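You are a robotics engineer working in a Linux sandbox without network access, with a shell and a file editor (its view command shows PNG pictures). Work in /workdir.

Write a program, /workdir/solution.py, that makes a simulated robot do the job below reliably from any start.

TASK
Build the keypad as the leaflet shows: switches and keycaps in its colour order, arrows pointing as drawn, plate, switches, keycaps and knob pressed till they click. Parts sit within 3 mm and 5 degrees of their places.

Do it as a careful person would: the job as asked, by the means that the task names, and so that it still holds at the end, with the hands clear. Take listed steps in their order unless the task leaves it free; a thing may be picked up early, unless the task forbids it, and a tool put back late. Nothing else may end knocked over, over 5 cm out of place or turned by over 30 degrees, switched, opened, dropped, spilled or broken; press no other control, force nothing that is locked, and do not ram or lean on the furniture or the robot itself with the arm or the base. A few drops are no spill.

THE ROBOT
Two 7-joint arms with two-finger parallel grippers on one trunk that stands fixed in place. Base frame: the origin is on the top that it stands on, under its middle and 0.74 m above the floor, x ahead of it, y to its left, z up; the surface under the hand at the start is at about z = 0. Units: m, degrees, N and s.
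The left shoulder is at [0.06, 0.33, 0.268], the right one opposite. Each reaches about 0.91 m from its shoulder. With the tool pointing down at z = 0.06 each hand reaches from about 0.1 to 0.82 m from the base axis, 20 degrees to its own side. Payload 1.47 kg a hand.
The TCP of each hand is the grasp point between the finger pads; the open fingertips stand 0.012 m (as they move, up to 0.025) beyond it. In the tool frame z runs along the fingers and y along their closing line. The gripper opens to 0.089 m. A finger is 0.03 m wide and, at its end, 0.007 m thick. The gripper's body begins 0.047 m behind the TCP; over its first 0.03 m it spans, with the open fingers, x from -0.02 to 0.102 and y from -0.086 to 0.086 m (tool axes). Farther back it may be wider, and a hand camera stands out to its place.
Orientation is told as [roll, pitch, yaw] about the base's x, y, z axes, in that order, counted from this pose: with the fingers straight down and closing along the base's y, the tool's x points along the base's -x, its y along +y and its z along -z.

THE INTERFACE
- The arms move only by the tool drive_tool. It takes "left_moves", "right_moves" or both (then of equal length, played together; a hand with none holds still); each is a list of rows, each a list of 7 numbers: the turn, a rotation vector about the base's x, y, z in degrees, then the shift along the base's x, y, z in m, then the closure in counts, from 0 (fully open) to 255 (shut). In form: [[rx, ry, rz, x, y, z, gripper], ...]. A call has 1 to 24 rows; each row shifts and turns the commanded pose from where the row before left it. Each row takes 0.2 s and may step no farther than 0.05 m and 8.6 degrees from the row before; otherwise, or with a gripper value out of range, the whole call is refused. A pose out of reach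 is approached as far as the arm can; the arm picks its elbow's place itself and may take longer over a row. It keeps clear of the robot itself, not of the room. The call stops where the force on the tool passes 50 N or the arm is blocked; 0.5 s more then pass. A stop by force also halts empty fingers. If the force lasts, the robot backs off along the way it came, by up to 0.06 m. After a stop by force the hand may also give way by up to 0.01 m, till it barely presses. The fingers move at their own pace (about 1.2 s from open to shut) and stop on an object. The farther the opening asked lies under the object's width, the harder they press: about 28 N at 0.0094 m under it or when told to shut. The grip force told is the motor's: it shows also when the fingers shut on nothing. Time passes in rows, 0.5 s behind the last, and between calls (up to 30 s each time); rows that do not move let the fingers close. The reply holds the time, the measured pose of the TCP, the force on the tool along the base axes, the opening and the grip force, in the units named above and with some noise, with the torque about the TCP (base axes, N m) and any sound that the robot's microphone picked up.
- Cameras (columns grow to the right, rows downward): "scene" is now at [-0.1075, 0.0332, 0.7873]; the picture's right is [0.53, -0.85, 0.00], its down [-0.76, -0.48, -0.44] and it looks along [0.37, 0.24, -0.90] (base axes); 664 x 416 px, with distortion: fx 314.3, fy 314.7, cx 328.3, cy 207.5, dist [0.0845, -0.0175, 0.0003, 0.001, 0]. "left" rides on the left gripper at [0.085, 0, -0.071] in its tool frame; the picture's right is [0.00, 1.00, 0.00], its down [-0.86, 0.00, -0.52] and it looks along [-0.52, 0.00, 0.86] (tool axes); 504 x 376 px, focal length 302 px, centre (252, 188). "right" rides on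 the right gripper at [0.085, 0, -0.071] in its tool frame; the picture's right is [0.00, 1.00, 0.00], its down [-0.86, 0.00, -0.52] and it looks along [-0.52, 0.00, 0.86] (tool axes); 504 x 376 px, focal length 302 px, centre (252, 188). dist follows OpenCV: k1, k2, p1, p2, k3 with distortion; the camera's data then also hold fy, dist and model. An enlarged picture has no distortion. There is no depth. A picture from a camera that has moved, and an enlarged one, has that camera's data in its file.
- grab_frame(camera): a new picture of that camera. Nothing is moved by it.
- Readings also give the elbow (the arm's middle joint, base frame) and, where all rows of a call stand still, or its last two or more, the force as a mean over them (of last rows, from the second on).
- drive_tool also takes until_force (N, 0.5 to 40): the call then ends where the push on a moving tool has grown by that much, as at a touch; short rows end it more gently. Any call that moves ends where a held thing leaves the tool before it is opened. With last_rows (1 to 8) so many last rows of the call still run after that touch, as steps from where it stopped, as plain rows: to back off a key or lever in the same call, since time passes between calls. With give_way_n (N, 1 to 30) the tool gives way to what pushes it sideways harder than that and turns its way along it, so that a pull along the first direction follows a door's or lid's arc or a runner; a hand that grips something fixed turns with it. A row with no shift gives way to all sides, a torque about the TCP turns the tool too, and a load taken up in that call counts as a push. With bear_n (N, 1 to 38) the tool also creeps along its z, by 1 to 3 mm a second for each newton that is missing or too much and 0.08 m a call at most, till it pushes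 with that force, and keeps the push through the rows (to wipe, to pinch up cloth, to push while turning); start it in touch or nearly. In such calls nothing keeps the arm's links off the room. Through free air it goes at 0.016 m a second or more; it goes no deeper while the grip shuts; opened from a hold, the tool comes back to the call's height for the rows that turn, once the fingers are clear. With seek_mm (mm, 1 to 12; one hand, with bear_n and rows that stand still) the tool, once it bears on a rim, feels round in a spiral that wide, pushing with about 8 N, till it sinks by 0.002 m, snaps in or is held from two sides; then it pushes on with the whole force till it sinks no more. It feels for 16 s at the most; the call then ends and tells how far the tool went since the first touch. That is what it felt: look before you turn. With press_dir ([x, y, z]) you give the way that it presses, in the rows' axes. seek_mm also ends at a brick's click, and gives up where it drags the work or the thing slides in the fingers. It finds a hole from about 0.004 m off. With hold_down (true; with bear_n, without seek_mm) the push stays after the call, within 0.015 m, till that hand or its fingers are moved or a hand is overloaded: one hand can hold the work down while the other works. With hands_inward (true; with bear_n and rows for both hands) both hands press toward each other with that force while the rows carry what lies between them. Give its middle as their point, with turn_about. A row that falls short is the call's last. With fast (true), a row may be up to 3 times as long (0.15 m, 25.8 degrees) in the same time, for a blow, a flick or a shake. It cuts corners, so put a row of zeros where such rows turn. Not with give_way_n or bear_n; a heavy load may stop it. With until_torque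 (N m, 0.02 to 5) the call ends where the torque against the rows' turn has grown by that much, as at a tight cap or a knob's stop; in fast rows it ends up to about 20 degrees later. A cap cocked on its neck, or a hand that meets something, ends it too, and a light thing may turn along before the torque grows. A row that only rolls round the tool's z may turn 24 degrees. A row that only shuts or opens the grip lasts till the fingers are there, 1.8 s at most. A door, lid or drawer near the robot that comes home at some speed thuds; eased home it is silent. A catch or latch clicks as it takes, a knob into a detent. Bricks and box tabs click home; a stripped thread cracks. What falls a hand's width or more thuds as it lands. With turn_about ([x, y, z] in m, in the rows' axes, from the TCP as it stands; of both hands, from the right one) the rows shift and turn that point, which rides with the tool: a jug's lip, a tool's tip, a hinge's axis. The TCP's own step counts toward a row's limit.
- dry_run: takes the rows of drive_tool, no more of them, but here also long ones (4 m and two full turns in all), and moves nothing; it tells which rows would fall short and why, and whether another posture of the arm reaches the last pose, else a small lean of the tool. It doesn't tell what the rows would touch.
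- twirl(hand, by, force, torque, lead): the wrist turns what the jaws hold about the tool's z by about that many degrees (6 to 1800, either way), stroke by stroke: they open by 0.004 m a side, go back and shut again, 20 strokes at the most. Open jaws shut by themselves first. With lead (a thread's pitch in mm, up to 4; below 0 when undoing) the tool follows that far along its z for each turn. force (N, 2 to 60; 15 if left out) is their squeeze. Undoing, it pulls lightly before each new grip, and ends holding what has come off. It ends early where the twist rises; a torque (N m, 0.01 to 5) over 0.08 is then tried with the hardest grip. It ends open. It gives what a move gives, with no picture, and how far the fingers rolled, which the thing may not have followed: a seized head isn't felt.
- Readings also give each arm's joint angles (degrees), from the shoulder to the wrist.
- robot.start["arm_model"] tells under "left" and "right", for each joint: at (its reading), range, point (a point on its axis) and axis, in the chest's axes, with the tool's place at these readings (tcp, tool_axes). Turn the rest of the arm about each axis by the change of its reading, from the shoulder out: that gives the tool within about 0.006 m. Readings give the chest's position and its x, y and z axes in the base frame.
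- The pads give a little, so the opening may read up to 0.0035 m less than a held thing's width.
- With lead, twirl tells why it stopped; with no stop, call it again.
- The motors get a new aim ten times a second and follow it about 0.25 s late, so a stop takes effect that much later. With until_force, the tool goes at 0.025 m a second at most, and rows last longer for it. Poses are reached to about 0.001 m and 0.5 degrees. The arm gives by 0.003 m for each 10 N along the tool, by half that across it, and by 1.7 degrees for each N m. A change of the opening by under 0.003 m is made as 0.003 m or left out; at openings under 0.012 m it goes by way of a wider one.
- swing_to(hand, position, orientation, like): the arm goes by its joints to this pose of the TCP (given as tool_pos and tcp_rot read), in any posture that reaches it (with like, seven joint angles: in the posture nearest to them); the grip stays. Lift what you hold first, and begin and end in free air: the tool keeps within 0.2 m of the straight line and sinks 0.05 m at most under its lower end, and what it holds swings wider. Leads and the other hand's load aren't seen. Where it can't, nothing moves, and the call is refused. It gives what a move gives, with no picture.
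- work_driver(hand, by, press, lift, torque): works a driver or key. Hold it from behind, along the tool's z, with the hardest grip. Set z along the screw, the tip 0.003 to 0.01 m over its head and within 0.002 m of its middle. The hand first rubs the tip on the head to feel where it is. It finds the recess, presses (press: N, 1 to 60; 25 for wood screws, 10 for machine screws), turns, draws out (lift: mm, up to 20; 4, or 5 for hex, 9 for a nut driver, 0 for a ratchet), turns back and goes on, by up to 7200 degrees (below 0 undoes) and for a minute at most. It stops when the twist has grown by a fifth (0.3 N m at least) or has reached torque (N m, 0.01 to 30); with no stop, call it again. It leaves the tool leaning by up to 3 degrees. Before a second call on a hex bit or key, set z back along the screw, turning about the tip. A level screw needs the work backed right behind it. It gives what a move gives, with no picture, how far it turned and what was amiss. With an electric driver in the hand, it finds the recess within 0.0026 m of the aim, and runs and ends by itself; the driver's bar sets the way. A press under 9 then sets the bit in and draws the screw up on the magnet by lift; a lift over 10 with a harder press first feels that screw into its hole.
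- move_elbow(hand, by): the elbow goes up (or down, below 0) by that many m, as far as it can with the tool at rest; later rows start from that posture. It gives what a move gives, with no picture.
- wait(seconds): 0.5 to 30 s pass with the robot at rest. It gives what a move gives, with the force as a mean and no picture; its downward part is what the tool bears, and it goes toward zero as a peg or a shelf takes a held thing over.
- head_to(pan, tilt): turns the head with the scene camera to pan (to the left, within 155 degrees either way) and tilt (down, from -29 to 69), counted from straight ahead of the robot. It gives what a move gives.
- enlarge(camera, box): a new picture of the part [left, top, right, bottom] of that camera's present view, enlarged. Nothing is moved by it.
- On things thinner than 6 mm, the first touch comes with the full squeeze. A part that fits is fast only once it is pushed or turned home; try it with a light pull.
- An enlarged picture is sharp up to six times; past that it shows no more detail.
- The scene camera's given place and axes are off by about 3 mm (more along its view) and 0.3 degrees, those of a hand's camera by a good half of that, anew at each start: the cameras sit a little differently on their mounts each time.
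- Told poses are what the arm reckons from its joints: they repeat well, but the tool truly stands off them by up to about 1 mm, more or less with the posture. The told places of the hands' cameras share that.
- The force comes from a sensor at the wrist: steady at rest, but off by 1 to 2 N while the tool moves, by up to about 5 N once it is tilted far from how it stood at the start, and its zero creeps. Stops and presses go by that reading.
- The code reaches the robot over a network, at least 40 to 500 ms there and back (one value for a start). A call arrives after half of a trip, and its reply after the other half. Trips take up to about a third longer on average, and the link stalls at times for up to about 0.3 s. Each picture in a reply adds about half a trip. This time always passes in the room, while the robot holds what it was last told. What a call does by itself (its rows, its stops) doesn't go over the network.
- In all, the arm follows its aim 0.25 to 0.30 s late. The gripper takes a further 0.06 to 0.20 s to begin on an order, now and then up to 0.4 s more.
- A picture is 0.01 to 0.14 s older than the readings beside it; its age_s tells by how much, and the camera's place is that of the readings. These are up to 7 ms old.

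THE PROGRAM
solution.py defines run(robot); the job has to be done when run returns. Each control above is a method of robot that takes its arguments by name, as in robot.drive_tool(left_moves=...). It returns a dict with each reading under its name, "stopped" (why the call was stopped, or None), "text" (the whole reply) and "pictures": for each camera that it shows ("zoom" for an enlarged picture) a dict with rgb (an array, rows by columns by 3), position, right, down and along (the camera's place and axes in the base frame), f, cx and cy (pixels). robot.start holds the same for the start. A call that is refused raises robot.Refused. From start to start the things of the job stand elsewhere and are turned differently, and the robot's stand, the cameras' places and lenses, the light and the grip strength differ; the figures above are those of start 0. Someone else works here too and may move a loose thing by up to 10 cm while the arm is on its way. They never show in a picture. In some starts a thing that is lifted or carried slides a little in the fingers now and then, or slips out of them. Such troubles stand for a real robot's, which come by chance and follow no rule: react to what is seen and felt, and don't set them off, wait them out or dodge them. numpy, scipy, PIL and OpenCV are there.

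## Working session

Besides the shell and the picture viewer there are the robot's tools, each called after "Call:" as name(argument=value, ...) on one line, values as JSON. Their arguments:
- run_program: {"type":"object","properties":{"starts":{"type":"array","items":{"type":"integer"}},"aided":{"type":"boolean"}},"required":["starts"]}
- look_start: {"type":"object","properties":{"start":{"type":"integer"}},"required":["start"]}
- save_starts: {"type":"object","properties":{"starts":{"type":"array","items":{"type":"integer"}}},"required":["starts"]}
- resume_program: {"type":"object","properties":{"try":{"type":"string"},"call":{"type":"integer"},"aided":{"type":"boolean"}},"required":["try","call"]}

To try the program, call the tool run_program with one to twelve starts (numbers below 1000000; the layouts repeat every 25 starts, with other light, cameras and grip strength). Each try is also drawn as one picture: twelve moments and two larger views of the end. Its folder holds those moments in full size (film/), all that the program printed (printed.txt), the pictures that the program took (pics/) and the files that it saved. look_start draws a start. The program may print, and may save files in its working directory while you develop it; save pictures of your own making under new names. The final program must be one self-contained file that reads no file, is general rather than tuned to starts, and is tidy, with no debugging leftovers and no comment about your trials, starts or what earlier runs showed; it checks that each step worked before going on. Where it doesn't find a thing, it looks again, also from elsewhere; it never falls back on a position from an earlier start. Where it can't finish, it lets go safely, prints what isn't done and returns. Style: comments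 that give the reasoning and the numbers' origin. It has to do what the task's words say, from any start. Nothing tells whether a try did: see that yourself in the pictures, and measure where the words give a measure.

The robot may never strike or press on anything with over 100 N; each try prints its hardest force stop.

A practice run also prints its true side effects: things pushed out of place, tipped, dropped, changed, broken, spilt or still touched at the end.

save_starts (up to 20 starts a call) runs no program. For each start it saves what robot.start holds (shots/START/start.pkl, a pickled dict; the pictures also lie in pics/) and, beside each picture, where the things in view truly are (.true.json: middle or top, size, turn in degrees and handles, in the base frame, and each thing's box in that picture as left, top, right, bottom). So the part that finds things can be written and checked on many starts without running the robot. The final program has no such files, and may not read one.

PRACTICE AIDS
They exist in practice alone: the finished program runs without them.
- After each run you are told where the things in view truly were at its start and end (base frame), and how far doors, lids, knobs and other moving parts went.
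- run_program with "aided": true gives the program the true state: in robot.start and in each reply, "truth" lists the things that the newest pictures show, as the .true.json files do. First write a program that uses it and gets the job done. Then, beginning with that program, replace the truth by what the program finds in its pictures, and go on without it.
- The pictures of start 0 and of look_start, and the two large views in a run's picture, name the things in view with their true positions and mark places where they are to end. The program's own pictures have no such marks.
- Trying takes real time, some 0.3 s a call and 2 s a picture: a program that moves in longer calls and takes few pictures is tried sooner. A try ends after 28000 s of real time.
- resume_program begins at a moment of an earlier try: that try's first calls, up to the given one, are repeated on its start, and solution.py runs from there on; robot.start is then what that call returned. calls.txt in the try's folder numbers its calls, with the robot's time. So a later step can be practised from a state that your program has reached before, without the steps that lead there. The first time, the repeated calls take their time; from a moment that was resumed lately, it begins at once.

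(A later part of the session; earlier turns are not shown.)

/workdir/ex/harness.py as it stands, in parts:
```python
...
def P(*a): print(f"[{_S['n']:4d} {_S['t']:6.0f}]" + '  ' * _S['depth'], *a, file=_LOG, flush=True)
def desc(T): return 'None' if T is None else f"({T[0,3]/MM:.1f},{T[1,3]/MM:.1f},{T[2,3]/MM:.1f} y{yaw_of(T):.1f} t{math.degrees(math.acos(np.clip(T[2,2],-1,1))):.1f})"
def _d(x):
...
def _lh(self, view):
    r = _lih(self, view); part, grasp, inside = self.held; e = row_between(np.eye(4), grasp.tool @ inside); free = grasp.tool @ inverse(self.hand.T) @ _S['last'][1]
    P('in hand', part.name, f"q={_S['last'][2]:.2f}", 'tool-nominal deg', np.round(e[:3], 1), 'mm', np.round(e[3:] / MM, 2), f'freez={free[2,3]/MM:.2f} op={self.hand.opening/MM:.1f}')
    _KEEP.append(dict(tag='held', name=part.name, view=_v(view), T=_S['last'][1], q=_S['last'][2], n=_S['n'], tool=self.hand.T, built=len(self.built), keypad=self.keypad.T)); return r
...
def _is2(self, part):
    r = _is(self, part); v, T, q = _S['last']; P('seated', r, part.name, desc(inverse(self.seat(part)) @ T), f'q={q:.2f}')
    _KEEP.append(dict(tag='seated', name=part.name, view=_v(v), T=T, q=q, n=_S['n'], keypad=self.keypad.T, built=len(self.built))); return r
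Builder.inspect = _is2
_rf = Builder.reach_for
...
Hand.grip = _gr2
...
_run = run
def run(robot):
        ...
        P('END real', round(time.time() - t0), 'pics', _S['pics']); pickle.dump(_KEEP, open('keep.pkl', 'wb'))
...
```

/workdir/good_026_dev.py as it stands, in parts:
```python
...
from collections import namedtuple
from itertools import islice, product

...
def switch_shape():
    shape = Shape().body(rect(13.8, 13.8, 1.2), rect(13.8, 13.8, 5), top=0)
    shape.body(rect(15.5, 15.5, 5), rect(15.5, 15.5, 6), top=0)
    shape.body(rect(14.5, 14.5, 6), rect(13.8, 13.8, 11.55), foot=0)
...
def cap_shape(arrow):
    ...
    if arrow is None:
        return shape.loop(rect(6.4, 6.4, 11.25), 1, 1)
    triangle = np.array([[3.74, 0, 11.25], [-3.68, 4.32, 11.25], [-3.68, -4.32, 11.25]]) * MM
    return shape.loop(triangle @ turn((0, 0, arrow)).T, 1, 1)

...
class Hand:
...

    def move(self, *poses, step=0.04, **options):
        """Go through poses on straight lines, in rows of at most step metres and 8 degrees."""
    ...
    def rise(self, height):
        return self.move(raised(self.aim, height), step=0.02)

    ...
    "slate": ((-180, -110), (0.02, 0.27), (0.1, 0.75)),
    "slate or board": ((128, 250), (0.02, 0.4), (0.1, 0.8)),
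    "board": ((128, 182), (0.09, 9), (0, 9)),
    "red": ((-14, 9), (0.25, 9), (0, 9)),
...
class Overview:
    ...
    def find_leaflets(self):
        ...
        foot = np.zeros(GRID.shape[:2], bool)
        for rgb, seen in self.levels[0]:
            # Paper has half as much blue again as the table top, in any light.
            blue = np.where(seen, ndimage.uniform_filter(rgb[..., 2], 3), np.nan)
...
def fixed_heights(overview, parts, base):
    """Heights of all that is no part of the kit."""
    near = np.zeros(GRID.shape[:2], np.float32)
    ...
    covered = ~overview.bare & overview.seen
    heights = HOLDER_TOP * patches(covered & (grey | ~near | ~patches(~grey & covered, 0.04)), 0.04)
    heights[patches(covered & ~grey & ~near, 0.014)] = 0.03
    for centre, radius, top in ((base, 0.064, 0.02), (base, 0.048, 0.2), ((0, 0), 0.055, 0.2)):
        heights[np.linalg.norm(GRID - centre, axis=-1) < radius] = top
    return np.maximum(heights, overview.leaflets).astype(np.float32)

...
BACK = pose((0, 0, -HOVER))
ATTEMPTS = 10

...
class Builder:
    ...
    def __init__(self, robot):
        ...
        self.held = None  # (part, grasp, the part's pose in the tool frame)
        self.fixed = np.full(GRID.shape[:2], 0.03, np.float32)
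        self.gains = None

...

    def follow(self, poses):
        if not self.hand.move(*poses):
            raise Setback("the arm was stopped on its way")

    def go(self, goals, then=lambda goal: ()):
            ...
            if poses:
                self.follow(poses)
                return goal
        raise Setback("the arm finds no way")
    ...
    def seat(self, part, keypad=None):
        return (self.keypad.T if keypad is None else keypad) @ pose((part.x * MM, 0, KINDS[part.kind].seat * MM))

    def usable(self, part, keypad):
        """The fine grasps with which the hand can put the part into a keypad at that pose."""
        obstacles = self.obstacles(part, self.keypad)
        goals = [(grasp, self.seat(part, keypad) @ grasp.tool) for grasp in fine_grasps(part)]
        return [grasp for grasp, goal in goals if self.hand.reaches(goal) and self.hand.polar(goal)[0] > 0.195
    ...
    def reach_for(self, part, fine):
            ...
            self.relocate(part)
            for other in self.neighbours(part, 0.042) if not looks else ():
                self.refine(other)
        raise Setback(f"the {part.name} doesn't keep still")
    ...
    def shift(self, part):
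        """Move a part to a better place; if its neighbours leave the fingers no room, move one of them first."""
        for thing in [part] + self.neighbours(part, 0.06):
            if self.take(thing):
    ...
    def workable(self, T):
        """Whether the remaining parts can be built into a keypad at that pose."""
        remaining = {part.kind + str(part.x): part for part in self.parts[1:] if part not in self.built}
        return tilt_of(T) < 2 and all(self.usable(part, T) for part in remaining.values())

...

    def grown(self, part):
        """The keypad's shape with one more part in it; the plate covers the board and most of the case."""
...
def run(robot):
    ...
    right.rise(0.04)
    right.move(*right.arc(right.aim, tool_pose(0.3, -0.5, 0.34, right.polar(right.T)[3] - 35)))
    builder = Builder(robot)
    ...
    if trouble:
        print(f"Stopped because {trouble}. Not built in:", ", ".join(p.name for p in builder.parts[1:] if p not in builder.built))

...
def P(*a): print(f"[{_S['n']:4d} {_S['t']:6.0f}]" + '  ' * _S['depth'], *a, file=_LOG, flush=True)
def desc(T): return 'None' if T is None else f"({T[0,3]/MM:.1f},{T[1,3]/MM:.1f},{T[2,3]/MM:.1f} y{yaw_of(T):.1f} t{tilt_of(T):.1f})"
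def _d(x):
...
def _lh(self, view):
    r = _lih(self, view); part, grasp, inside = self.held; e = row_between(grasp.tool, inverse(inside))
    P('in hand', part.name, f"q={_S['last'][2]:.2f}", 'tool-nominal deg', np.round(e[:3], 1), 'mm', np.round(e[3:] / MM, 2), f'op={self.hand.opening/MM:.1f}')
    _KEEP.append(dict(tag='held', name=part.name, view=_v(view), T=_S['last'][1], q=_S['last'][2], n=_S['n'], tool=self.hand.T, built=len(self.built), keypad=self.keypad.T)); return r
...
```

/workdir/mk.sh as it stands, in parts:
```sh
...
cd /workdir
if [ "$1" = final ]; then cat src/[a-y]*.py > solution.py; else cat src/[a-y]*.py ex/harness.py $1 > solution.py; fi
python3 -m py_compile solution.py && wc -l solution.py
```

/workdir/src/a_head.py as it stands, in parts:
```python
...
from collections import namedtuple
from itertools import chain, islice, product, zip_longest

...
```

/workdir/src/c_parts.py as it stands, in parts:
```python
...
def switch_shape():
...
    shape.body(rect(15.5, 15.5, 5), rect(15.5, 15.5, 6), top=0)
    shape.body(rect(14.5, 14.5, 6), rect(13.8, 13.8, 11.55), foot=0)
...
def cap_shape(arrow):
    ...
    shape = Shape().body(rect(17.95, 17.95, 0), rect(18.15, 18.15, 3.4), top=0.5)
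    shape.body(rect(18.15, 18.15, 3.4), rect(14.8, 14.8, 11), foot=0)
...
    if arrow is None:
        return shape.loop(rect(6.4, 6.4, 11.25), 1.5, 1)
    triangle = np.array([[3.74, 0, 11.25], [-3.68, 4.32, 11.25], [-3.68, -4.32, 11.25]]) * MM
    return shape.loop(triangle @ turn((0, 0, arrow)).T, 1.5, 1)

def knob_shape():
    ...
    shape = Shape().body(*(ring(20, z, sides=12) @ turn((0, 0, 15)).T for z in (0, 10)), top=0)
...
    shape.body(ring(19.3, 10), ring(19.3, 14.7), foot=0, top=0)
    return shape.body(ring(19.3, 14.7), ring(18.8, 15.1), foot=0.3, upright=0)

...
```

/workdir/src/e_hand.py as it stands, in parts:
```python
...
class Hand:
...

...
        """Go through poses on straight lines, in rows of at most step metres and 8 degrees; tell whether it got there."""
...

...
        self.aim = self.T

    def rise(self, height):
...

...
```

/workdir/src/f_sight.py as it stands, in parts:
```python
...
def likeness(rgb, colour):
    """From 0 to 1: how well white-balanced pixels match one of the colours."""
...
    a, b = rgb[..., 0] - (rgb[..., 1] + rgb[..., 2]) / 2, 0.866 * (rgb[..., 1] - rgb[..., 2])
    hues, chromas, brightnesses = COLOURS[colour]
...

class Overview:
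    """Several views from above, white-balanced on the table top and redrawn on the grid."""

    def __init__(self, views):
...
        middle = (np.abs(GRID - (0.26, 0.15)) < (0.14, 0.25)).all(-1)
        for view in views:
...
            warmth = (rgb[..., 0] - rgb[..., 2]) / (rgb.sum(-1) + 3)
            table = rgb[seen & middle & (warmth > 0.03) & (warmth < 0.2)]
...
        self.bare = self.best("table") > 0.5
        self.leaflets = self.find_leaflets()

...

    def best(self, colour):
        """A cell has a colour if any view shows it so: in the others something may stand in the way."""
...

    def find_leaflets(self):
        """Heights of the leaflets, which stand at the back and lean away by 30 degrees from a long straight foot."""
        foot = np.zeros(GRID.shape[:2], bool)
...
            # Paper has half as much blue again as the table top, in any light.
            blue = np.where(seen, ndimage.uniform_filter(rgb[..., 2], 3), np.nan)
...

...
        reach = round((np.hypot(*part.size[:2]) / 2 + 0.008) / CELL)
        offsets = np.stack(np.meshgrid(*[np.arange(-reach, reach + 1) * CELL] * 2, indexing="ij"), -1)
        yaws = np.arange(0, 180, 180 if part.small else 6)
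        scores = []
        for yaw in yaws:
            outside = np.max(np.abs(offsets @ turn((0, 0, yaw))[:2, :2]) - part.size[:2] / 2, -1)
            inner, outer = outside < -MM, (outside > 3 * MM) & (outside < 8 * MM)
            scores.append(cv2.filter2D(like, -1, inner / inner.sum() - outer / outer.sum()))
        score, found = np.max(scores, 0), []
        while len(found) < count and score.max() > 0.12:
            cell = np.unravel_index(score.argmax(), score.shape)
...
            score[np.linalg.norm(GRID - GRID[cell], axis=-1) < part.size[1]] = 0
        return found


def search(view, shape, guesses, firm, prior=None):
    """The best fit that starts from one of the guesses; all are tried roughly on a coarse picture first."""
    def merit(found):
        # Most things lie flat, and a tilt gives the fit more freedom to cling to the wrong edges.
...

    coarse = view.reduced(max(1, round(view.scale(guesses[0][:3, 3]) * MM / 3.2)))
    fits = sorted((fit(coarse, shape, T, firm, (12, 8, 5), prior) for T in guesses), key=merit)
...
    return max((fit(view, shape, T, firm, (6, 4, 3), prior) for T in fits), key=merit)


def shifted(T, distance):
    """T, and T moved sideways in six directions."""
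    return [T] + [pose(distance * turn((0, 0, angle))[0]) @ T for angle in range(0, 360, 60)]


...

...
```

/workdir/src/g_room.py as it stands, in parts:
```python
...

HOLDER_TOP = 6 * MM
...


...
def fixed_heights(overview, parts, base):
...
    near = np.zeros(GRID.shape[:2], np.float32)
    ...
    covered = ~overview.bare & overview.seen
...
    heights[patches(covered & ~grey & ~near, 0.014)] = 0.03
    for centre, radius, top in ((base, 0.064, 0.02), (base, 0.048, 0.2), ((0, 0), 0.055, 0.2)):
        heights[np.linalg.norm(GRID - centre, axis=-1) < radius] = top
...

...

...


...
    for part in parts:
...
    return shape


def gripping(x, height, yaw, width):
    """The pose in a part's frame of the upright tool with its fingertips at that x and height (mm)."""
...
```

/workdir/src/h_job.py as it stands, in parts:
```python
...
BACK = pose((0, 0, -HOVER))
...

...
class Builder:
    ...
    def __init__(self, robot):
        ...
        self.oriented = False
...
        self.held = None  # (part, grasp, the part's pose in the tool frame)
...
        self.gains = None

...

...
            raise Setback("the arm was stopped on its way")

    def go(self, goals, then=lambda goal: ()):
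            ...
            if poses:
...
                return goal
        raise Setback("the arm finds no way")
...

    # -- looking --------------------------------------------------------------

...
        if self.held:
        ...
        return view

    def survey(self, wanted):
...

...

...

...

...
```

```bash
cd /workdir
python3 - <<'E'
p='src/c_parts.py'; s=open(p).read()
s=s.replace('''    shape = Shape().body(rect(13.8, 13.8, 1.2), rect(13.8, 13.8, 5), top=0)
''','''    shape = Shape().body(rect(12.2, 12.2, 0), rect(13.8, 13.8, 1.2), foot=0.5, top=0, upright=0)
    shape.body(rect(13.8, 13.8, 1.2), rect(13.8, 13.8, 5), top=0)
''')
s=s.replace('''rect(14.8, 14.8, 11), foot=0)
''','''rect(14.8, 14.8, 11), foot=0)
    shape.loop(rect(6.4, 6.4, 0), 1, 1)  # the socket, seen from below
''')
s=s.replace("rect(6.4, 6.4, 11.25), 1, 1)","rect(6.4, 6.4, 11.25), 1.5, 1)").replace("turn((0, 0, arrow)).T, 1, 1)","turn((0, 0, arrow)).T, 1.5, 1)")
s=s.replace('''    shape.body(ring(19.3, 10), ring(19.3, 14.7), foot=0, top=0)
''','''    shape.loop(ring(7, 0), 2)  # the bore, seen from below
    shape.body(ring(19.3, 10), ring(19.3, 14.7), foot=0, top=0)
''')
open(p,'w').write(s)

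p='src/g_room.py'; s=open(p).read()
s=s.replace('''    """Heights of all that is no part of the kit."""''','''    """Heights of the holders, on which parts may lie, and of all that is no part of the kit."""''')
s=s.replace('''    heights = HOLDER_TOP * patches(covered & (grey | ~near | ~patches(~grey & covered, 0.04)), 0.04)
''','''    holders = np.float32(HOLDER_TOP * patches(covered & (grey | ~near | ~patches(~grey & covered, 0.04)), 0.04))
    heights = holders.copy()
''')
s=s.replace("    return np.maximum(heights, overview.leaflets).astype(np.float32)","    return holders, np.maximum(heights, overview.leaflets).astype(np.float32)")
s=s.replace('''HOLDER_TOP = 6 * MM
''','''HOLDER_TOP = 6 * MM
PLATE_TOP = 21 * MM
''')
s=s.replace('''def gripping(''','''def seat_of(part):
    return pose((part.x * MM, 0, KINDS[part.kind].seat * MM))


def assembly(parts):
    """The shape of the case with these parts in it. The plate covers the board and most of the case."""
    covered = any(part.kind == "plate" for part in parts)
    shape = Shape().add(case_shape(), np.eye(4), 0.2 if covered else 1)
    for part in parts:
        shape.add(part.shape, seat_of(part), {"board": 0 if covered else 0.5, "plate": 1}.get(part.kind, 0.5))
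    return shape


def gripping(''')
open(p,'w').write(s)

p='src/f_sight.py'; s=open(p).read()
s=s.replace('''    "slate or board": ((128, 250), (0.02, 0.4), (0.1, 0.8)),
''','')
s=s.replace('''    """From 0 to 1: how well white-balanced pixels match one of the colours."""
''','''    """From 0 to 1: how well white-balanced pixels match one of the colours."""
    if colour == "not table":
        return 1 - likeness(rgb, "table")
''')
i=s.index('class Overview'); j=s.index('    def find_leaflets')
s=s[:i]+'''class Overview:
    """Several views from above, white-balanced on the table top and redrawn on the grid."""

    def __init__(self, views):
        self.views, self.balance = views, []
        middle = (np.abs(GRID - (0.26, 0.15)) < (0.14, 0.25)).all(-1)
        for view in views:
            rgb, seen = view.colours(np.dstack([GRID, np.zeros(GRID.shape[:2])]))
            warmth = (rgb[..., 0] - rgb[..., 2]) / (rgb.sum(-1) + 3)
            table = rgb[seen & middle & (warmth > 0.03) & (warmth < 0.2)]
            self.balance.append(np.float32(TABLE / np.median(table if len(table) else rgb[seen], 0)))
        self.gains = np.median(self.balance, 0)
        self.top = self.layers(np.zeros(GRID.shape[:2]))
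        self.seen = np.any([seen for _, seen in self.top], 0)
        self.bare = self.best("table") > 0.5
        self.leaflets = self.find_leaflets()

    def layers(self, heights):
        """For each view: the colours at those heights over the grid, and which cells it shows."""
        drawn = [view.colours(np.dstack([GRID, heights])) for view in self.views]
        return [(rgb * gains, seen) for (rgb, seen), gains in zip(drawn, self.balance)]

    def best(self, colour):
        """A cell has a colour if any view shows it so: in the others something may stand in the way."""
        return np.max([likeness(rgb, colour) * seen for rgb, seen in self.top], 0)

'''+s[j:]
s=s.replace("        for rgb, seen in self.levels[0]:\n            # Paper","        for rgb, seen in self.top:\n            # Paper")
i=s.index('    def candidates'); 
s=s[:i]+'''    def candidates(self, part, colour, layers, count):
        """Places and yaws where a patch of the part's size has that colour and the surroundings have not."""
        like = np.sum([likeness(rgb, colour) * seen for rgb, seen in layers], 0)
        like = np.float32(like / np.maximum(np.sum([seen for _, seen in layers], 0), 1) * (self.leaflets < 0.01))
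        reach = round((np.hypot(*part.size[:2]) / 2 + 0.008) / CELL)
        offsets = np.stack(np.meshgrid(*[np.arange(-reach, reach + 1) * CELL] * 2, indexing="ij"), -1)
        yaws = np.arange(0, 180, 180 if part.small else 6)
        scores = []
        for yaw in yaws:
            outside = np.max(np.abs(offsets @ turn((0, 0, yaw))[:2, :2]) - part.size[:2] / 2, -1)
            inner, outer = outside < -MM, (outside > 3 * MM) & (outside < 8 * MM)
            scores.append(cv2.filter2D(like, -1, inner / inner.sum() - outer / outer.sum()))
        score, found = np.max(scores, 0), []
        while len(found) < count and score.max() > 0.12:
            cell = np.unravel_index(score.argmax(), score.shape)
            found.append(flat(*GRID[cell], 0, yaws[np.argmax([s[cell] for s in scores])]))
            score[np.linalg.norm(GRID - GRID[cell], axis=-1) < part.size[1]] = 0
        return found


def search(view, shape, guesses, firm, prior=None):
    """The best fit that starts from one of the guesses; all are tried roughly on a coarse picture first."""
    def merit(found):
        # Most things lie flat, and a tilt gives the fit more freedom to cling to the wrong edges.
        return found[1] - 0.002 * min(tilt_of(found[0]), 25)

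    coarse = view.reduced(max(1, round(view.scale(guesses[0][:3, 3]) * MM / 3.2)))
    fits = sorted((fit(coarse, shape, T, firm, (12, 8, 5), prior) for T in guesses), key=merit)
    fits = [fit(coarse, shape, T, firm, (6, 4, 3), prior)[0] for T, _ in fits[-8 - len(fits) // 25:]]
    return max((fit(view, shape, T, firm, (6, 4, 3), prior) for T in fits), key=merit)


def shifted(T, distance):
    """T, and T moved sideways in six directions."""
    return [T] + [pose(distance * turn((0, 0, angle))[0]) @ T for angle in range(0, 360, 60)]


def turned(part, T, rotation):
    """Pose T after a turn (rotation vector in the part's own axes) about the part's middle."""
    return T @ pose(part.middle, turn(rotation)) @ pose(-part.middle)


def slid(view, part, T, direction, distance):
    """Pose T moved along the line of sight, which the picture tells least well, by distance in that direction."""
    sight = apply(T, part.middle) - view.eye
    return pose(sight * distance / (sight @ direction)) @ T


def colour_around(view, part, gains, middle, radius):
    """Points on a level disc, and how well each shows the part's colour."""
    offsets = np.stack(np.meshgrid(*[np.linspace(-radius, radius, 25)] * 2, 0), -1)[:, :, 0]
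    rgb, seen = view.colours(middle + offsets)
    seen &= np.linalg.norm(offsets, axis=-1) < radius
    return (middle + offsets)[seen], likeness(rgb[seen] * gains, part.colour)


def centred(view, part, gains, middle):
    """The middle of the patch of a small part's colour that is next to the given point."""
    for _ in range(5):
        points, like = colour_around(view, part, gains, middle, 0.75 * part.size[0])
        if like.sum() > 10:
            middle = like @ points / like.sum()
    return middle


def has_colour(view, part, gains, T):
    """Whether a good share of what a small part would cover at T has its colour."""
    _, like = colour_around(view, part, gains, apply(T, part.middle), 0.45 * part.size[0])
    return len(like) > 0 and like.mean() > 0.25


def recognise(view, part, place, last=None):
    """The pose and the quality of the part's best fit with its middle near place, however it lies; last is a hint."""
    def at(places, tilts, azimuths, spins):
        return [T @ pose(rotation=turn(tilt * turn((0, 0, azimuth))[0]) @ turn((0, 0, azimuth + spin))) @ pose(-part.middle)
                for T, tilt, azimuth, spin in product(places, tilts, azimuths, spins)]

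    # Each stage is tried if the fit so far is under its first number, and wins if it is better by the second.
    if part.small:
        spins = range(0, min(part.symmetry, 90), 15)
        stages = [(0.88, 0, at(shifted(place, 2.5 * MM), [0], [0], spins), (10, 10, 2, 1.5, 1.5, 20)),
                  (0.85, 0.03, at([place], [20], range(0, 360, 45), spins), (10, 10, 2.5, 8, 8, 20)),
                  (0.8, 0.05, at([place], (45, 70, 97, 122, 148, 175), range(0, 360, 20), spins[::3]), (4, 4, 4, 15, 15, 15))]
    else:
        spins = range(0, part.symmetry, 180)
        stages = [(0.75, 0, at(shifted(place, 2.5 * MM) + shifted(place, 6 * MM)[1:], [0], [0], spins), (10, 10, 6, 1.5, 1.5, 20)),
                  (0.85, 0.03, at([place], (8, 20), (0, 180), spins) + at([place], (8, 20), (90, 270), np.subtract(spins, 90)),
                   (10, 10, 6, 8, 8, 20))]
    found = (place, 0.0) if last is None else search(view, part.shape, shifted(last, 2.5 * MM), (8, 8, 3, 5, 5, 8))
    for enough, margin, guesses, firm in stages:
        if found[1] < enough:
            other = search(view, part.shape, guesses, firm)
            found = other if other[1] >= found[1] + margin else found
    # The outline doesn't tell where a keycap's arrow points, nor which way up the knob is: the arrow and the bore do.
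    rotations = {"cap": [(0, 0, yaw) for yaw in range(0, 360, 90)], "knob": [(0, 0, 0), (180, 0, 0)]}.get(part.kind)
    if rotations:
        fits = [fit(view, part.shape, turned(part, found[0], rotation), (3, 3, 2, 3, 3, 3), (8, 5, 3, 3)) for rotation in rotations]
        found = max(fits, key=lambda other: other[1] - 0.03 * other[0][2, 2])
    return found
'''
open(p,'w').write(s)

p='src/e_hand.py'; s=open(p).read()
s=s.replace('''    def rise(self''','''    def seek(self):
        """Bear lightly on a rim and feel round for the hole."""
        self.drive([np.zeros(6)] * 2, bear_n=8, seek_mm=3)
        self.aim = self.T

    def rise(self''')
s=s.replace("        return self.move(raised(self.aim, height), step=0.02)","        return self.move(raised(self.aim, height))")
s=s.replace("def move(self, *poses, step=0.04, **options):","def move(self, *poses, step=0.012, **options):")
open(p,'w').write(s)

p='src/h_job.py'; s=open(p).read()
s=s.replace("ATTEMPTS = 10","ATTEMPTS = 14")
s=s.replace('''        self.clicked = set()
''','''        self.unheard = []  # a part for each press that gave no click
''')
s=s.replace('''        self.fixed = np.full(GRID.shape[:2], 0.03, np.float32)
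''','''        self.hold = 0.0  # the opening at which it is held
        self.holders = np.zeros(GRID.shape[:2], np.float32)
        self.fixed = self.holders + 0.03
''')
s=s.replace('''    def follow(self, poses):
        if not self.hand.move(*poses):
            raise''','''    def follow(self, poses, **options):
        if not self.hand.move(*poses, **options):
            raise''')
s=s.replace('''                self.follow(poses)
                return goal''','''                self.follow(poses, step=0.04)
                return goal''')
s=s.replace('''                self.follow(poses)
                if arrived''','''                self.follow(poses, step=0.04)
                if arrived''')
i=s.index('    # -- looking'); j=s.index('    # -- taking and putting down')
s=s[:i]+'''    # -- looking --------------------------------------------------------------

    def past_load(self, view, margin=1.5 * MM):
        """Note in a view what the held part hides."""
        if self.held:
            view.blockers += [(solid.moved(self.hand.T @ self.held[2]), margin) for solid in self.held[0].shape.solids]
        return view

    def survey(self, wanted):
        """Look over the table from above; if one of the wanted parts is still missing, look from more places."""
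        hand, before = self.hand, self.keypad.T
        sought = [part for part in self.parts if part not in self.built and not (self.held and part is self.held[0])]
        stands, views = [], []
        for lookouts in (LOOKOUTS, MORE_LOOKOUTS):
            for x, y, yaw in lookouts:
                poses = self.viewpoints(np.array([x, y, 0]), 0.4, (yaw,), (31,))
                if not any(map(self.route, poses)):
                    continue
                stands.append(self.go(poses))
                if self.gains is None and hand.opening > 0.088:
                    hand.calibrate()
                views.append(self.past_load(hand.picture()))
            if not views:
                raise Setback("the hand gets to no place to look from")
            overview = Overview(views)
            if self.gains is None:
                self.gains = overview.gains
                self.holders, self.fixed = fixed_heights(overview, [], hand.base)
            self.identify(sought, overview, stands)
            if not self.held:
                self.holders, self.fixed = fixed_heights(overview, self.lying(), hand.base)
            if all(part.T is not None for part in wanted):
                break
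        # Only the plate's holes tell the keypad's ends apart from above.
        if len(self.built) < 2 and (before is None or not is_near(before, self.keypad.T, 8, 8)):
            self.oriented = False
        for part in wanted:
            if part.T is None:
                raise Setback(f"the {part.name} is nowhere to be seen")

    def identify(self, parts, overview, stands):
        """Go through the candidates of each part that isn't where it was, and enlarge them from where they are seen best."""
        # A part that fell may lie on the keypad, and then shows at another place in each view.
        grounds = [self.holders, self.holders.copy()]
        if self.keypad.T is not None:
            stamp(grounds[1], Shape().add(case_shape(), np.eye(4)), self.keypad.T)
            grounds[1][grounds[1] > 0.01] = PLATE_TOP if len(self.built) > 1 else CASE_TOP * MM
        layers = [overview.layers(ground + 7 * MM) for ground in grounds]
        candidates = {}
        for part in parts:
            level = part is not self.keypad
            lists = [overview.candidates(part, colour, layers[level], 4 if part.small else 2)
                     for colour in ([part.colour] if part.small else [part.colour, "not table"])]
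            places = [raised(T, grounds[level][cell_of(T[:3, 3])] + part.middle[2])
                      for T in chain(*zip_longest(*lists[::-1 if self.built else 1])) if T is not None]
            if part.T is None or not any(np.linalg.norm((apply(part.T, part.middle) - T[:3, 3])[:2]) < 0.008 and
                                         (part.small or abs(wrap(yaw_of(T) - yaw_of(part.T), 180)) < 8) for T in places):
                candidates[part] = places
        while candidates := {part: places for part, places in candidates.items() if places}:
            jobs = []
            for part, places in candidates.items():
                outline = apply(places[0], rect(*(part.size[:2] / MM + 8), 0))
                sight = [view.colours(outline[None])[1].sum() - np.linalg.norm((view.eye - places[0][:3, 3])[:2])
                         for view in overview.views]
                jobs.append((np.argmax(sight), part, places.pop(0), outline))
            for index, part, place, outline in sorted(jobs, key=lambda job: -job[0]):
                if part.small and any(other.small and other is not part and not candidates.get(other) and
                                      np.linalg.norm((apply(other.T, other.middle) - place[:3, 3])[:2]) < 0.007 for other in self.lying()):
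                    continue
                if not is_near(self.hand.aim, stands[index], 20, 5):
                    self.go([stands[index]])
                if self.examine(part, self.past_load(self.hand.look(outline, 1.1)), place, None, 3 * MM):
                    candidates[part] = []

    def examine(self, part, view, place, last, doubt):
        """Take the part's best fit near place as its pose, if shape and colour agree."""
        if part.small:
            place = pose(centred(view, part, self.gains, place[:3, 3]))
            if not has_colour(view, part, self.gains, place @ pose(-part.middle)):
                return False
        return self.accept(part, view, *recognise(view, part, place, last), doubt)

    def accept(self, part, view, T, quality, doubt):
        """Check a fit, and rest it on what it lies on if its height is off by no more than doubt."""
        if quality < (0.6 if part.small else 0.68) or (part.small and not has_colour(view, part, self.gains, T)):
            return False
        if tilt_of(T) < (4 if part.small else 2) and T[2, 2] > 0:
            T = flat(*apply(T, part.middle), yaw_of(T)) @ pose(-part.middle)
        lowest = min(T[2, 3], apply(T, part.shape.corners())[:, 2].min())
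        error = min((ground - lowest for ground in (0, HOLDER_TOP, PLATE_TOP)), key=abs)
        part.T = slid(view, part, T, (0, 0, 1), error) if abs(error) < doubt else T
        return True

    def refine(self, part):
        """Look closely at a part from where the hand is; False if it isn't about where it was."""
        view = self.past_load(self.hand.look(apply(part.T, part.shape.corners()), 2 if part.small else 1.15))
        if part is not self.keypad or tilt_of(part.T) > 0.1:
            return self.examine(part, view, flat(*apply(part.T, part.middle), yaw_of(part.T)), part.T, 1.7 * MM)
        # The keypad stands level. Its row fits nearly as well one key further on, so that is tried as well.
        guesses = shifted(part.T, 2.5 * MM) + [part.T @ pose((x * MM, 0, 0)) for x in (-19, -6, 6, 19)]
        # Past the plate in the hand too little of it is seen to tell its yaw anew.
        yaw = 0.1 if self.held and self.held[0].kind == "plate" else 8
        return self.accept(part, view, *search(view, part.shape, guesses, (8, 8, 0.3, 0.1, 0.1, yaw)), 1.7 * MM)

    def relocate(self, part):
        if not self.refine(part):
            part.T = None
            raise Setback(f"the {part.name} has moved")

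    def look_in_hand(self, view):
        """Measure how the held part sits between the fingers; False if it can't be made out."""
        part, grasp, inside = self.held
        tool, nominal = self.hand.T, inverse(grasp.tool)
        guesses = [tool @ pose((x * MM, 0, z * MM)) @ inside for x, z in ((0, 0), (-2, 0), (2, 0), (0, 2), (0, -2), (0, 4), (0, 6))]
        # The pads set the yaw of a small square part more exactly than the picture does.
        yaw = 0.05 if part.kind in ("switch", "cap") and abs(self.hand.opening - grasp.width) < 1.5 * MM else 4
        expected = tool @ inside @ flat(0, 0, 0, -yaw_of(grasp.tool @ inside) if yaw < 1 and grasp.fine else 0)
        T, quality = search(view, part.shape, guesses, (3, 3, 2, 3, 3, yaw), expected)
        if quality < 0.55:
            return False
        # Unless it has clearly slid, the height at which it was gripped is known better than its distance is seen.
        sunk = (apply(inverse(tool) @ T, part.middle) - apply(nominal, part.middle))[2]
        if abs(sunk) < 2 * MM:
            T = slid(view, part, T, tool[:3, 2], -sunk)
        self.held = part, grasp, inverse(tool) @ T
        return True

'''+s[j:]
s=s.replace("(self.keypad.T if keypad is None else keypad) @ pose((part.x * MM, 0, KINDS[part.kind].seat * MM))","(self.keypad.T if keypad is None else keypad) @ seat_of(part)")
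s=s.replace('''    def usable(self, part, keypad):
        """The fine grasps with which the hand can put the part into a keypad at that pose."""
        obstacles = self.obstacles(part, self.keypad)
''','''    def remaining(self):
        return [part for part in self.parts[1:] if part not in self.built]

    def usable(self, part, keypad, obstacles=None):
        """The fine grasps with which the hand can put the part into a keypad at that pose."""
        obstacles = obstacles or self.obstacles(part, self.keypad)
''')
s=s.replace('''        remaining = {part.kind + str(part.x): part for part in self.parts[1:] if part not in self.built}
        return tilt_of(T) < 2 and all(self.usable(part, T) for part in remaining.values())''','''        obstacles = self.obstacles(self.keypad, *self.remaining()[:1])
        return tilt_of(T) < 2 and all(self.usable(part, T, obstacles) for part in self.remaining())''')
i=s.index('    def neighbours'); j=s.index('    def take(')
s=s[:i]+'''    def neighbours(self, part, distance):
        """The things that lie beside a part, within that distance of it, nearest first."""
        outline = apply(part.T, part_points(part))[:, None, :2]
        gaps = {other: np.linalg.norm(outline - apply(other.T, part_points(other))[:, :2], axis=-1).min()
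                for other in self.lying() if other is not part and (other.small or part.T[2, 3] < other.T[2, 3] + 0.015)}
        return sorted((other for other in gaps if gaps[other] < distance), key=gaps.get)

'''+s[j:]
s=s.replace('''            for other in self.neighbours(part, 0.042) if not looks else ():
                self.refine(other)''','''            for other in self.neighbours(part, 0.025):
                if other.small and not looks:
                    self.refine(other)''')
s=s.replace("self.neighbours(part, 0.06)","self.neighbours(part, 0.04)")
i=s.index('        hand.grip(0)\n        if abs(hand.opening - grasp.width)'); j=s.index('    def let_go')
s=s[:i]+'''        hand.grip(0)
        error = abs(hand.opening - grasp.width)
        if error > (9 * MM if part.small else 3.5 * MM):
            hand.grip(grasp.opening)
            raise Setback(f"the fingers missed the {part.name}")
        self.held, self.hold = (part, grasp, inverse(hand.T) @ T), hand.opening
        if error > 2 * MM:
            self.distrust_grasp()
        self.follow([goal @ BACK])
        self.check_hold()
        return True

    def distrust_grasp(self):
        """From now on the held part is only good for being put down and taken anew."""
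        part, grasp, inside = self.held
        self.held = part, grasp._replace(fine=False), inside

    def check_hold(self):
        if self.hand.opening < self.hold - 2 * MM:
            self.distrust_grasp()
            raise Setback(f"the {self.held[0].name} slips in the fingers")

'''+s[j:]
i=s.index('    def insert('); j=s.index('    def nearest_grip')
s=s[:i]+'''    def insert(self):
        """Lower the held part into its seat; if it meets the rim, feel round for the hole."""
        hand, keypad = self.hand, self.keypad
        part, grasp, _ = self.held
        kind, snaps = KINDS[part.kind], hand.snaps
        self.go([raised(self.seat(part) @ grasp.tool, HOVER)], lambda hover: [raised(hover, -HOVER)])
        self.check_hold()
        self.relocate(keypad)
        if not self.ready(part):
            raise Setback("the keypad has moved")
        above = (kind.entry - kind.seat + 7) * MM
        for _ in range(3):
            self.follow([raised(self.seat(part) @ inverse(self.held[2]), above)])
            self.check_hold()
            self.line_up()
            goal = self.seat(part) @ inverse(self.held[2])
            self.follow([raised(goal, above - 4 * MM)])
            hand.move(raised(goal, -3 * MM), step=1.5 * MM, until_force=4)
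            for seeks in range(3):
                self.check_hold()
                # Parts that have to be pressed stop 1 to 1.6 mm over their seats.
                if hand.snaps > snaps or hand.T[2, 3] - goal[2, 3] < min(2.4, (kind.entry - kind.seat) * 0.6) * MM:
                    return self.let_go()
                height = hand.T[2, 3]
                if seeks < 2:
                    hand.seek()
                if hand.T[2, 3] > height - 0.7 * MM and hand.snaps == snaps:
                    break
            self.follow([raised(hand.aim, goal[2, 3] + above - hand.aim[2, 3])], step=0.004)
        self.distrust_grasp()
        raise Setback(f"the {part.name} doesn't go into its seat")

    def line_up(self):
        """Measure the held part and the keypad below it in one picture, so that the camera's own errors cancel."""
        hand, keypad = self.hand, self.keypad
        part, grasp, inside = self.held
        around = apply(self.seat(part), rect(56, 56, 5) if part.small else rect(135, 55, 0))
        view = hand.look(np.vstack([around, apply(hand.T @ inside, part.shape.corners())]), 1.05)
        limits = (3, 5) if part.small else (7, 8)
        if not self.look_in_hand(view) or not is_near(grasp.tool @ self.held[2], np.eye(4), *limits, part.kind == "knob"):
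            self.distrust_grasp()
            raise Setback(f"the {part.name} has slid in the fingers")
        firm = (1.5, 1.5, 0.02, 0.02, 0.02, 0.5)
        T, quality = search(self.past_load(view, 0.7 * MM), keypad.shape, shifted(keypad.T, 2 * MM), firm)
        if quality > 0.6:
            keypad.T = T

'''+s[j:]
i=s.index('    def inspect('); j=s.index('    def in_seat')
s=s[:i]+'''    def inspect(self, part):
        """Look at the keypad from above with the fingers open, and tell whether the part lies in its place."""
        hand, keypad = self.hand, self.keypad
        others = [other for other in self.built if other is not part]
        hand.set_opening(0.06)
        self.go([raised(self.nearest_grip(part), 0.05)])
        hand.grip(0.06)
        self.relocate(keypad)
        seat = self.seat(part)
        view = hand.look(apply(seat, part.shape.corners()), 1.7 if part.small else 1.15)
        if part.small:
            view.blockers += [(solid.moved(keypad.T), -0.2 * MM) for solid in assembly(others).solids]
        # Held to the seat's height, a part that stands on the rim fits only well beside its place.
        T, quality = search(view, part.shape, shifted(seat, MM), (3, 3, 0.05, 0.1, 0.1, 3), seat)
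        return (quality > 0.55 and is_near(T, seat, 2.2, 4, part.kind == "knob")
                and (not part.small or has_colour(view, part, self.gains, T)))

'''+s[j:]
i=s.index('    def grown'); j=s.index('    def ready')
s=s[:i]+'''    def add(self, part):
        """From now on the part belongs to the keypad, and is never taken hold of again."""
        self.built.append(part)
        self.keypad.shape, self.keypad.symmetry = assembly(self.built), 360

'''+s[j:]
i=s.index('    def attempt'); j=s.index('    def empty_hand')
s=s[:i]+'''    def fetch(self, part):
        """Do the next thing toward having the part in the hand or in its seat; True if it is."""
        keypad = self.keypad
        if not self.held:
            if not self.workable(keypad.T):
                return self.shift(keypad)
            if not self.oriented:
                self.orient()
            if self.in_seat(part, 3, 6):
                return True
            if not self.take(part, self.usable(part, keypad.T)):
                return self.shift(part)
        return self.ready(part) or self.put_aside()

    def attempt(self, part):
        """Do what is next needed to get the part in; returns True once it is."""
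        hand, keypad = self.hand, self.keypad
        self.straighten_arm()
        missing = [thing for thing in (keypad, part) if thing.T is None]
        if missing:
            self.survey(missing)
        if part not in self.built:
            if not self.fetch(part):
                return False
            snaps = hand.snaps
            try:
                if self.held:
                    self.insert()
                if part.kind != "board" and hand.snaps == snaps:
                    self.press(part)
            finally:
                if hand.snaps > snaps and not self.held:
                    self.add(part)
        if not self.inspect(part):
            if part not in self.built:
                part.T = None
            raise Setback(f"the {part.name} isn't in its place")
        if part not in self.built:
            if part.kind != "board":
                self.unheard.append(part)
                if self.unheard.count(part) < 3:
                    raise Setback(f"the {part.name} doesn't click")
            self.add(part)
        return True

    def back_off(self):
        """Get clear after a setback, and feel whether the fingers still hold something."""
        hand = self.hand
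        if hand.T[2, 3] < 0.09:
            hand.move(hand.aim @ pose((0, 0, -min(HOVER, 0.1 - hand.T[2, 3]))))
        if self.held:
            hand.grip(0)
            self.hold = hand.opening
            if hand.opening < 2 * MM:
                self.held[0].T = self.held = None

'''+s[j:]
s=s.replace('''", ".join(p.name for p in builder.parts[1:] if p not in builder.built))''','''", ".join(part.name for part in builder.remaining()))''')
s=s.replace("right.move(*right.arc(right.aim, tool_pose(0.3, -0.5, 0.34, right.polar(right.T)[3] - 35)))","right.move(*right.arc(right.aim, tool_pose(0.3, -0.5, 0.34, right.polar(right.T)[3] - 35)), step=0.04)")
open(p,'w').write(s)
p='src/a_head.py'; s=open(p).read()
s=s.replace("import islice, product","import chain, islice, product, zip_longest"); open(p,'w').write(s)

p='ex/harness.py'; s=open(p).read()
s=s.replace('''    _is(self, part); v, T, q = _S['last']; P('seated', part.name,''','''    r = _is(self, part); v, T, q = _S['last']; P('seated', r, part.name,''')
s=s.replace('''keypad=self.keypad.T, built=len(self.built)))
Builder.inspect''','''keypad=self.keypad.T, built=len(self.built))); return r
Builder.inspect''')
s=s.replace("ATTEMPTS = 7","ATTEMPTS = 9")
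s=s.replace("t{tilt_of(T):.1f})","t{math.degrees(math.acos(np.clip(T[2,2],-1,1))):.1f})")
s=s.replace('''e = row_between(grasp.tool, inverse(inside))''','''e = row_between(np.eye(4), grasp.tool @ inside); free = grasp.tool @ inverse(self.hand.T) @ _S['last'][1]''')
s=s.replace('''f'op={self.hand.opening/MM:.1f}')''','''f'freez={free[2,3]/MM:.2f} op={self.hand.opening/MM:.1f}')''')
s=s.replace("_run = run","_wrap(Hand, 'seek')\n_run = run")
open(p,'w').write(s)
E
./mk.sh
```

```text
1683 solution.py
```

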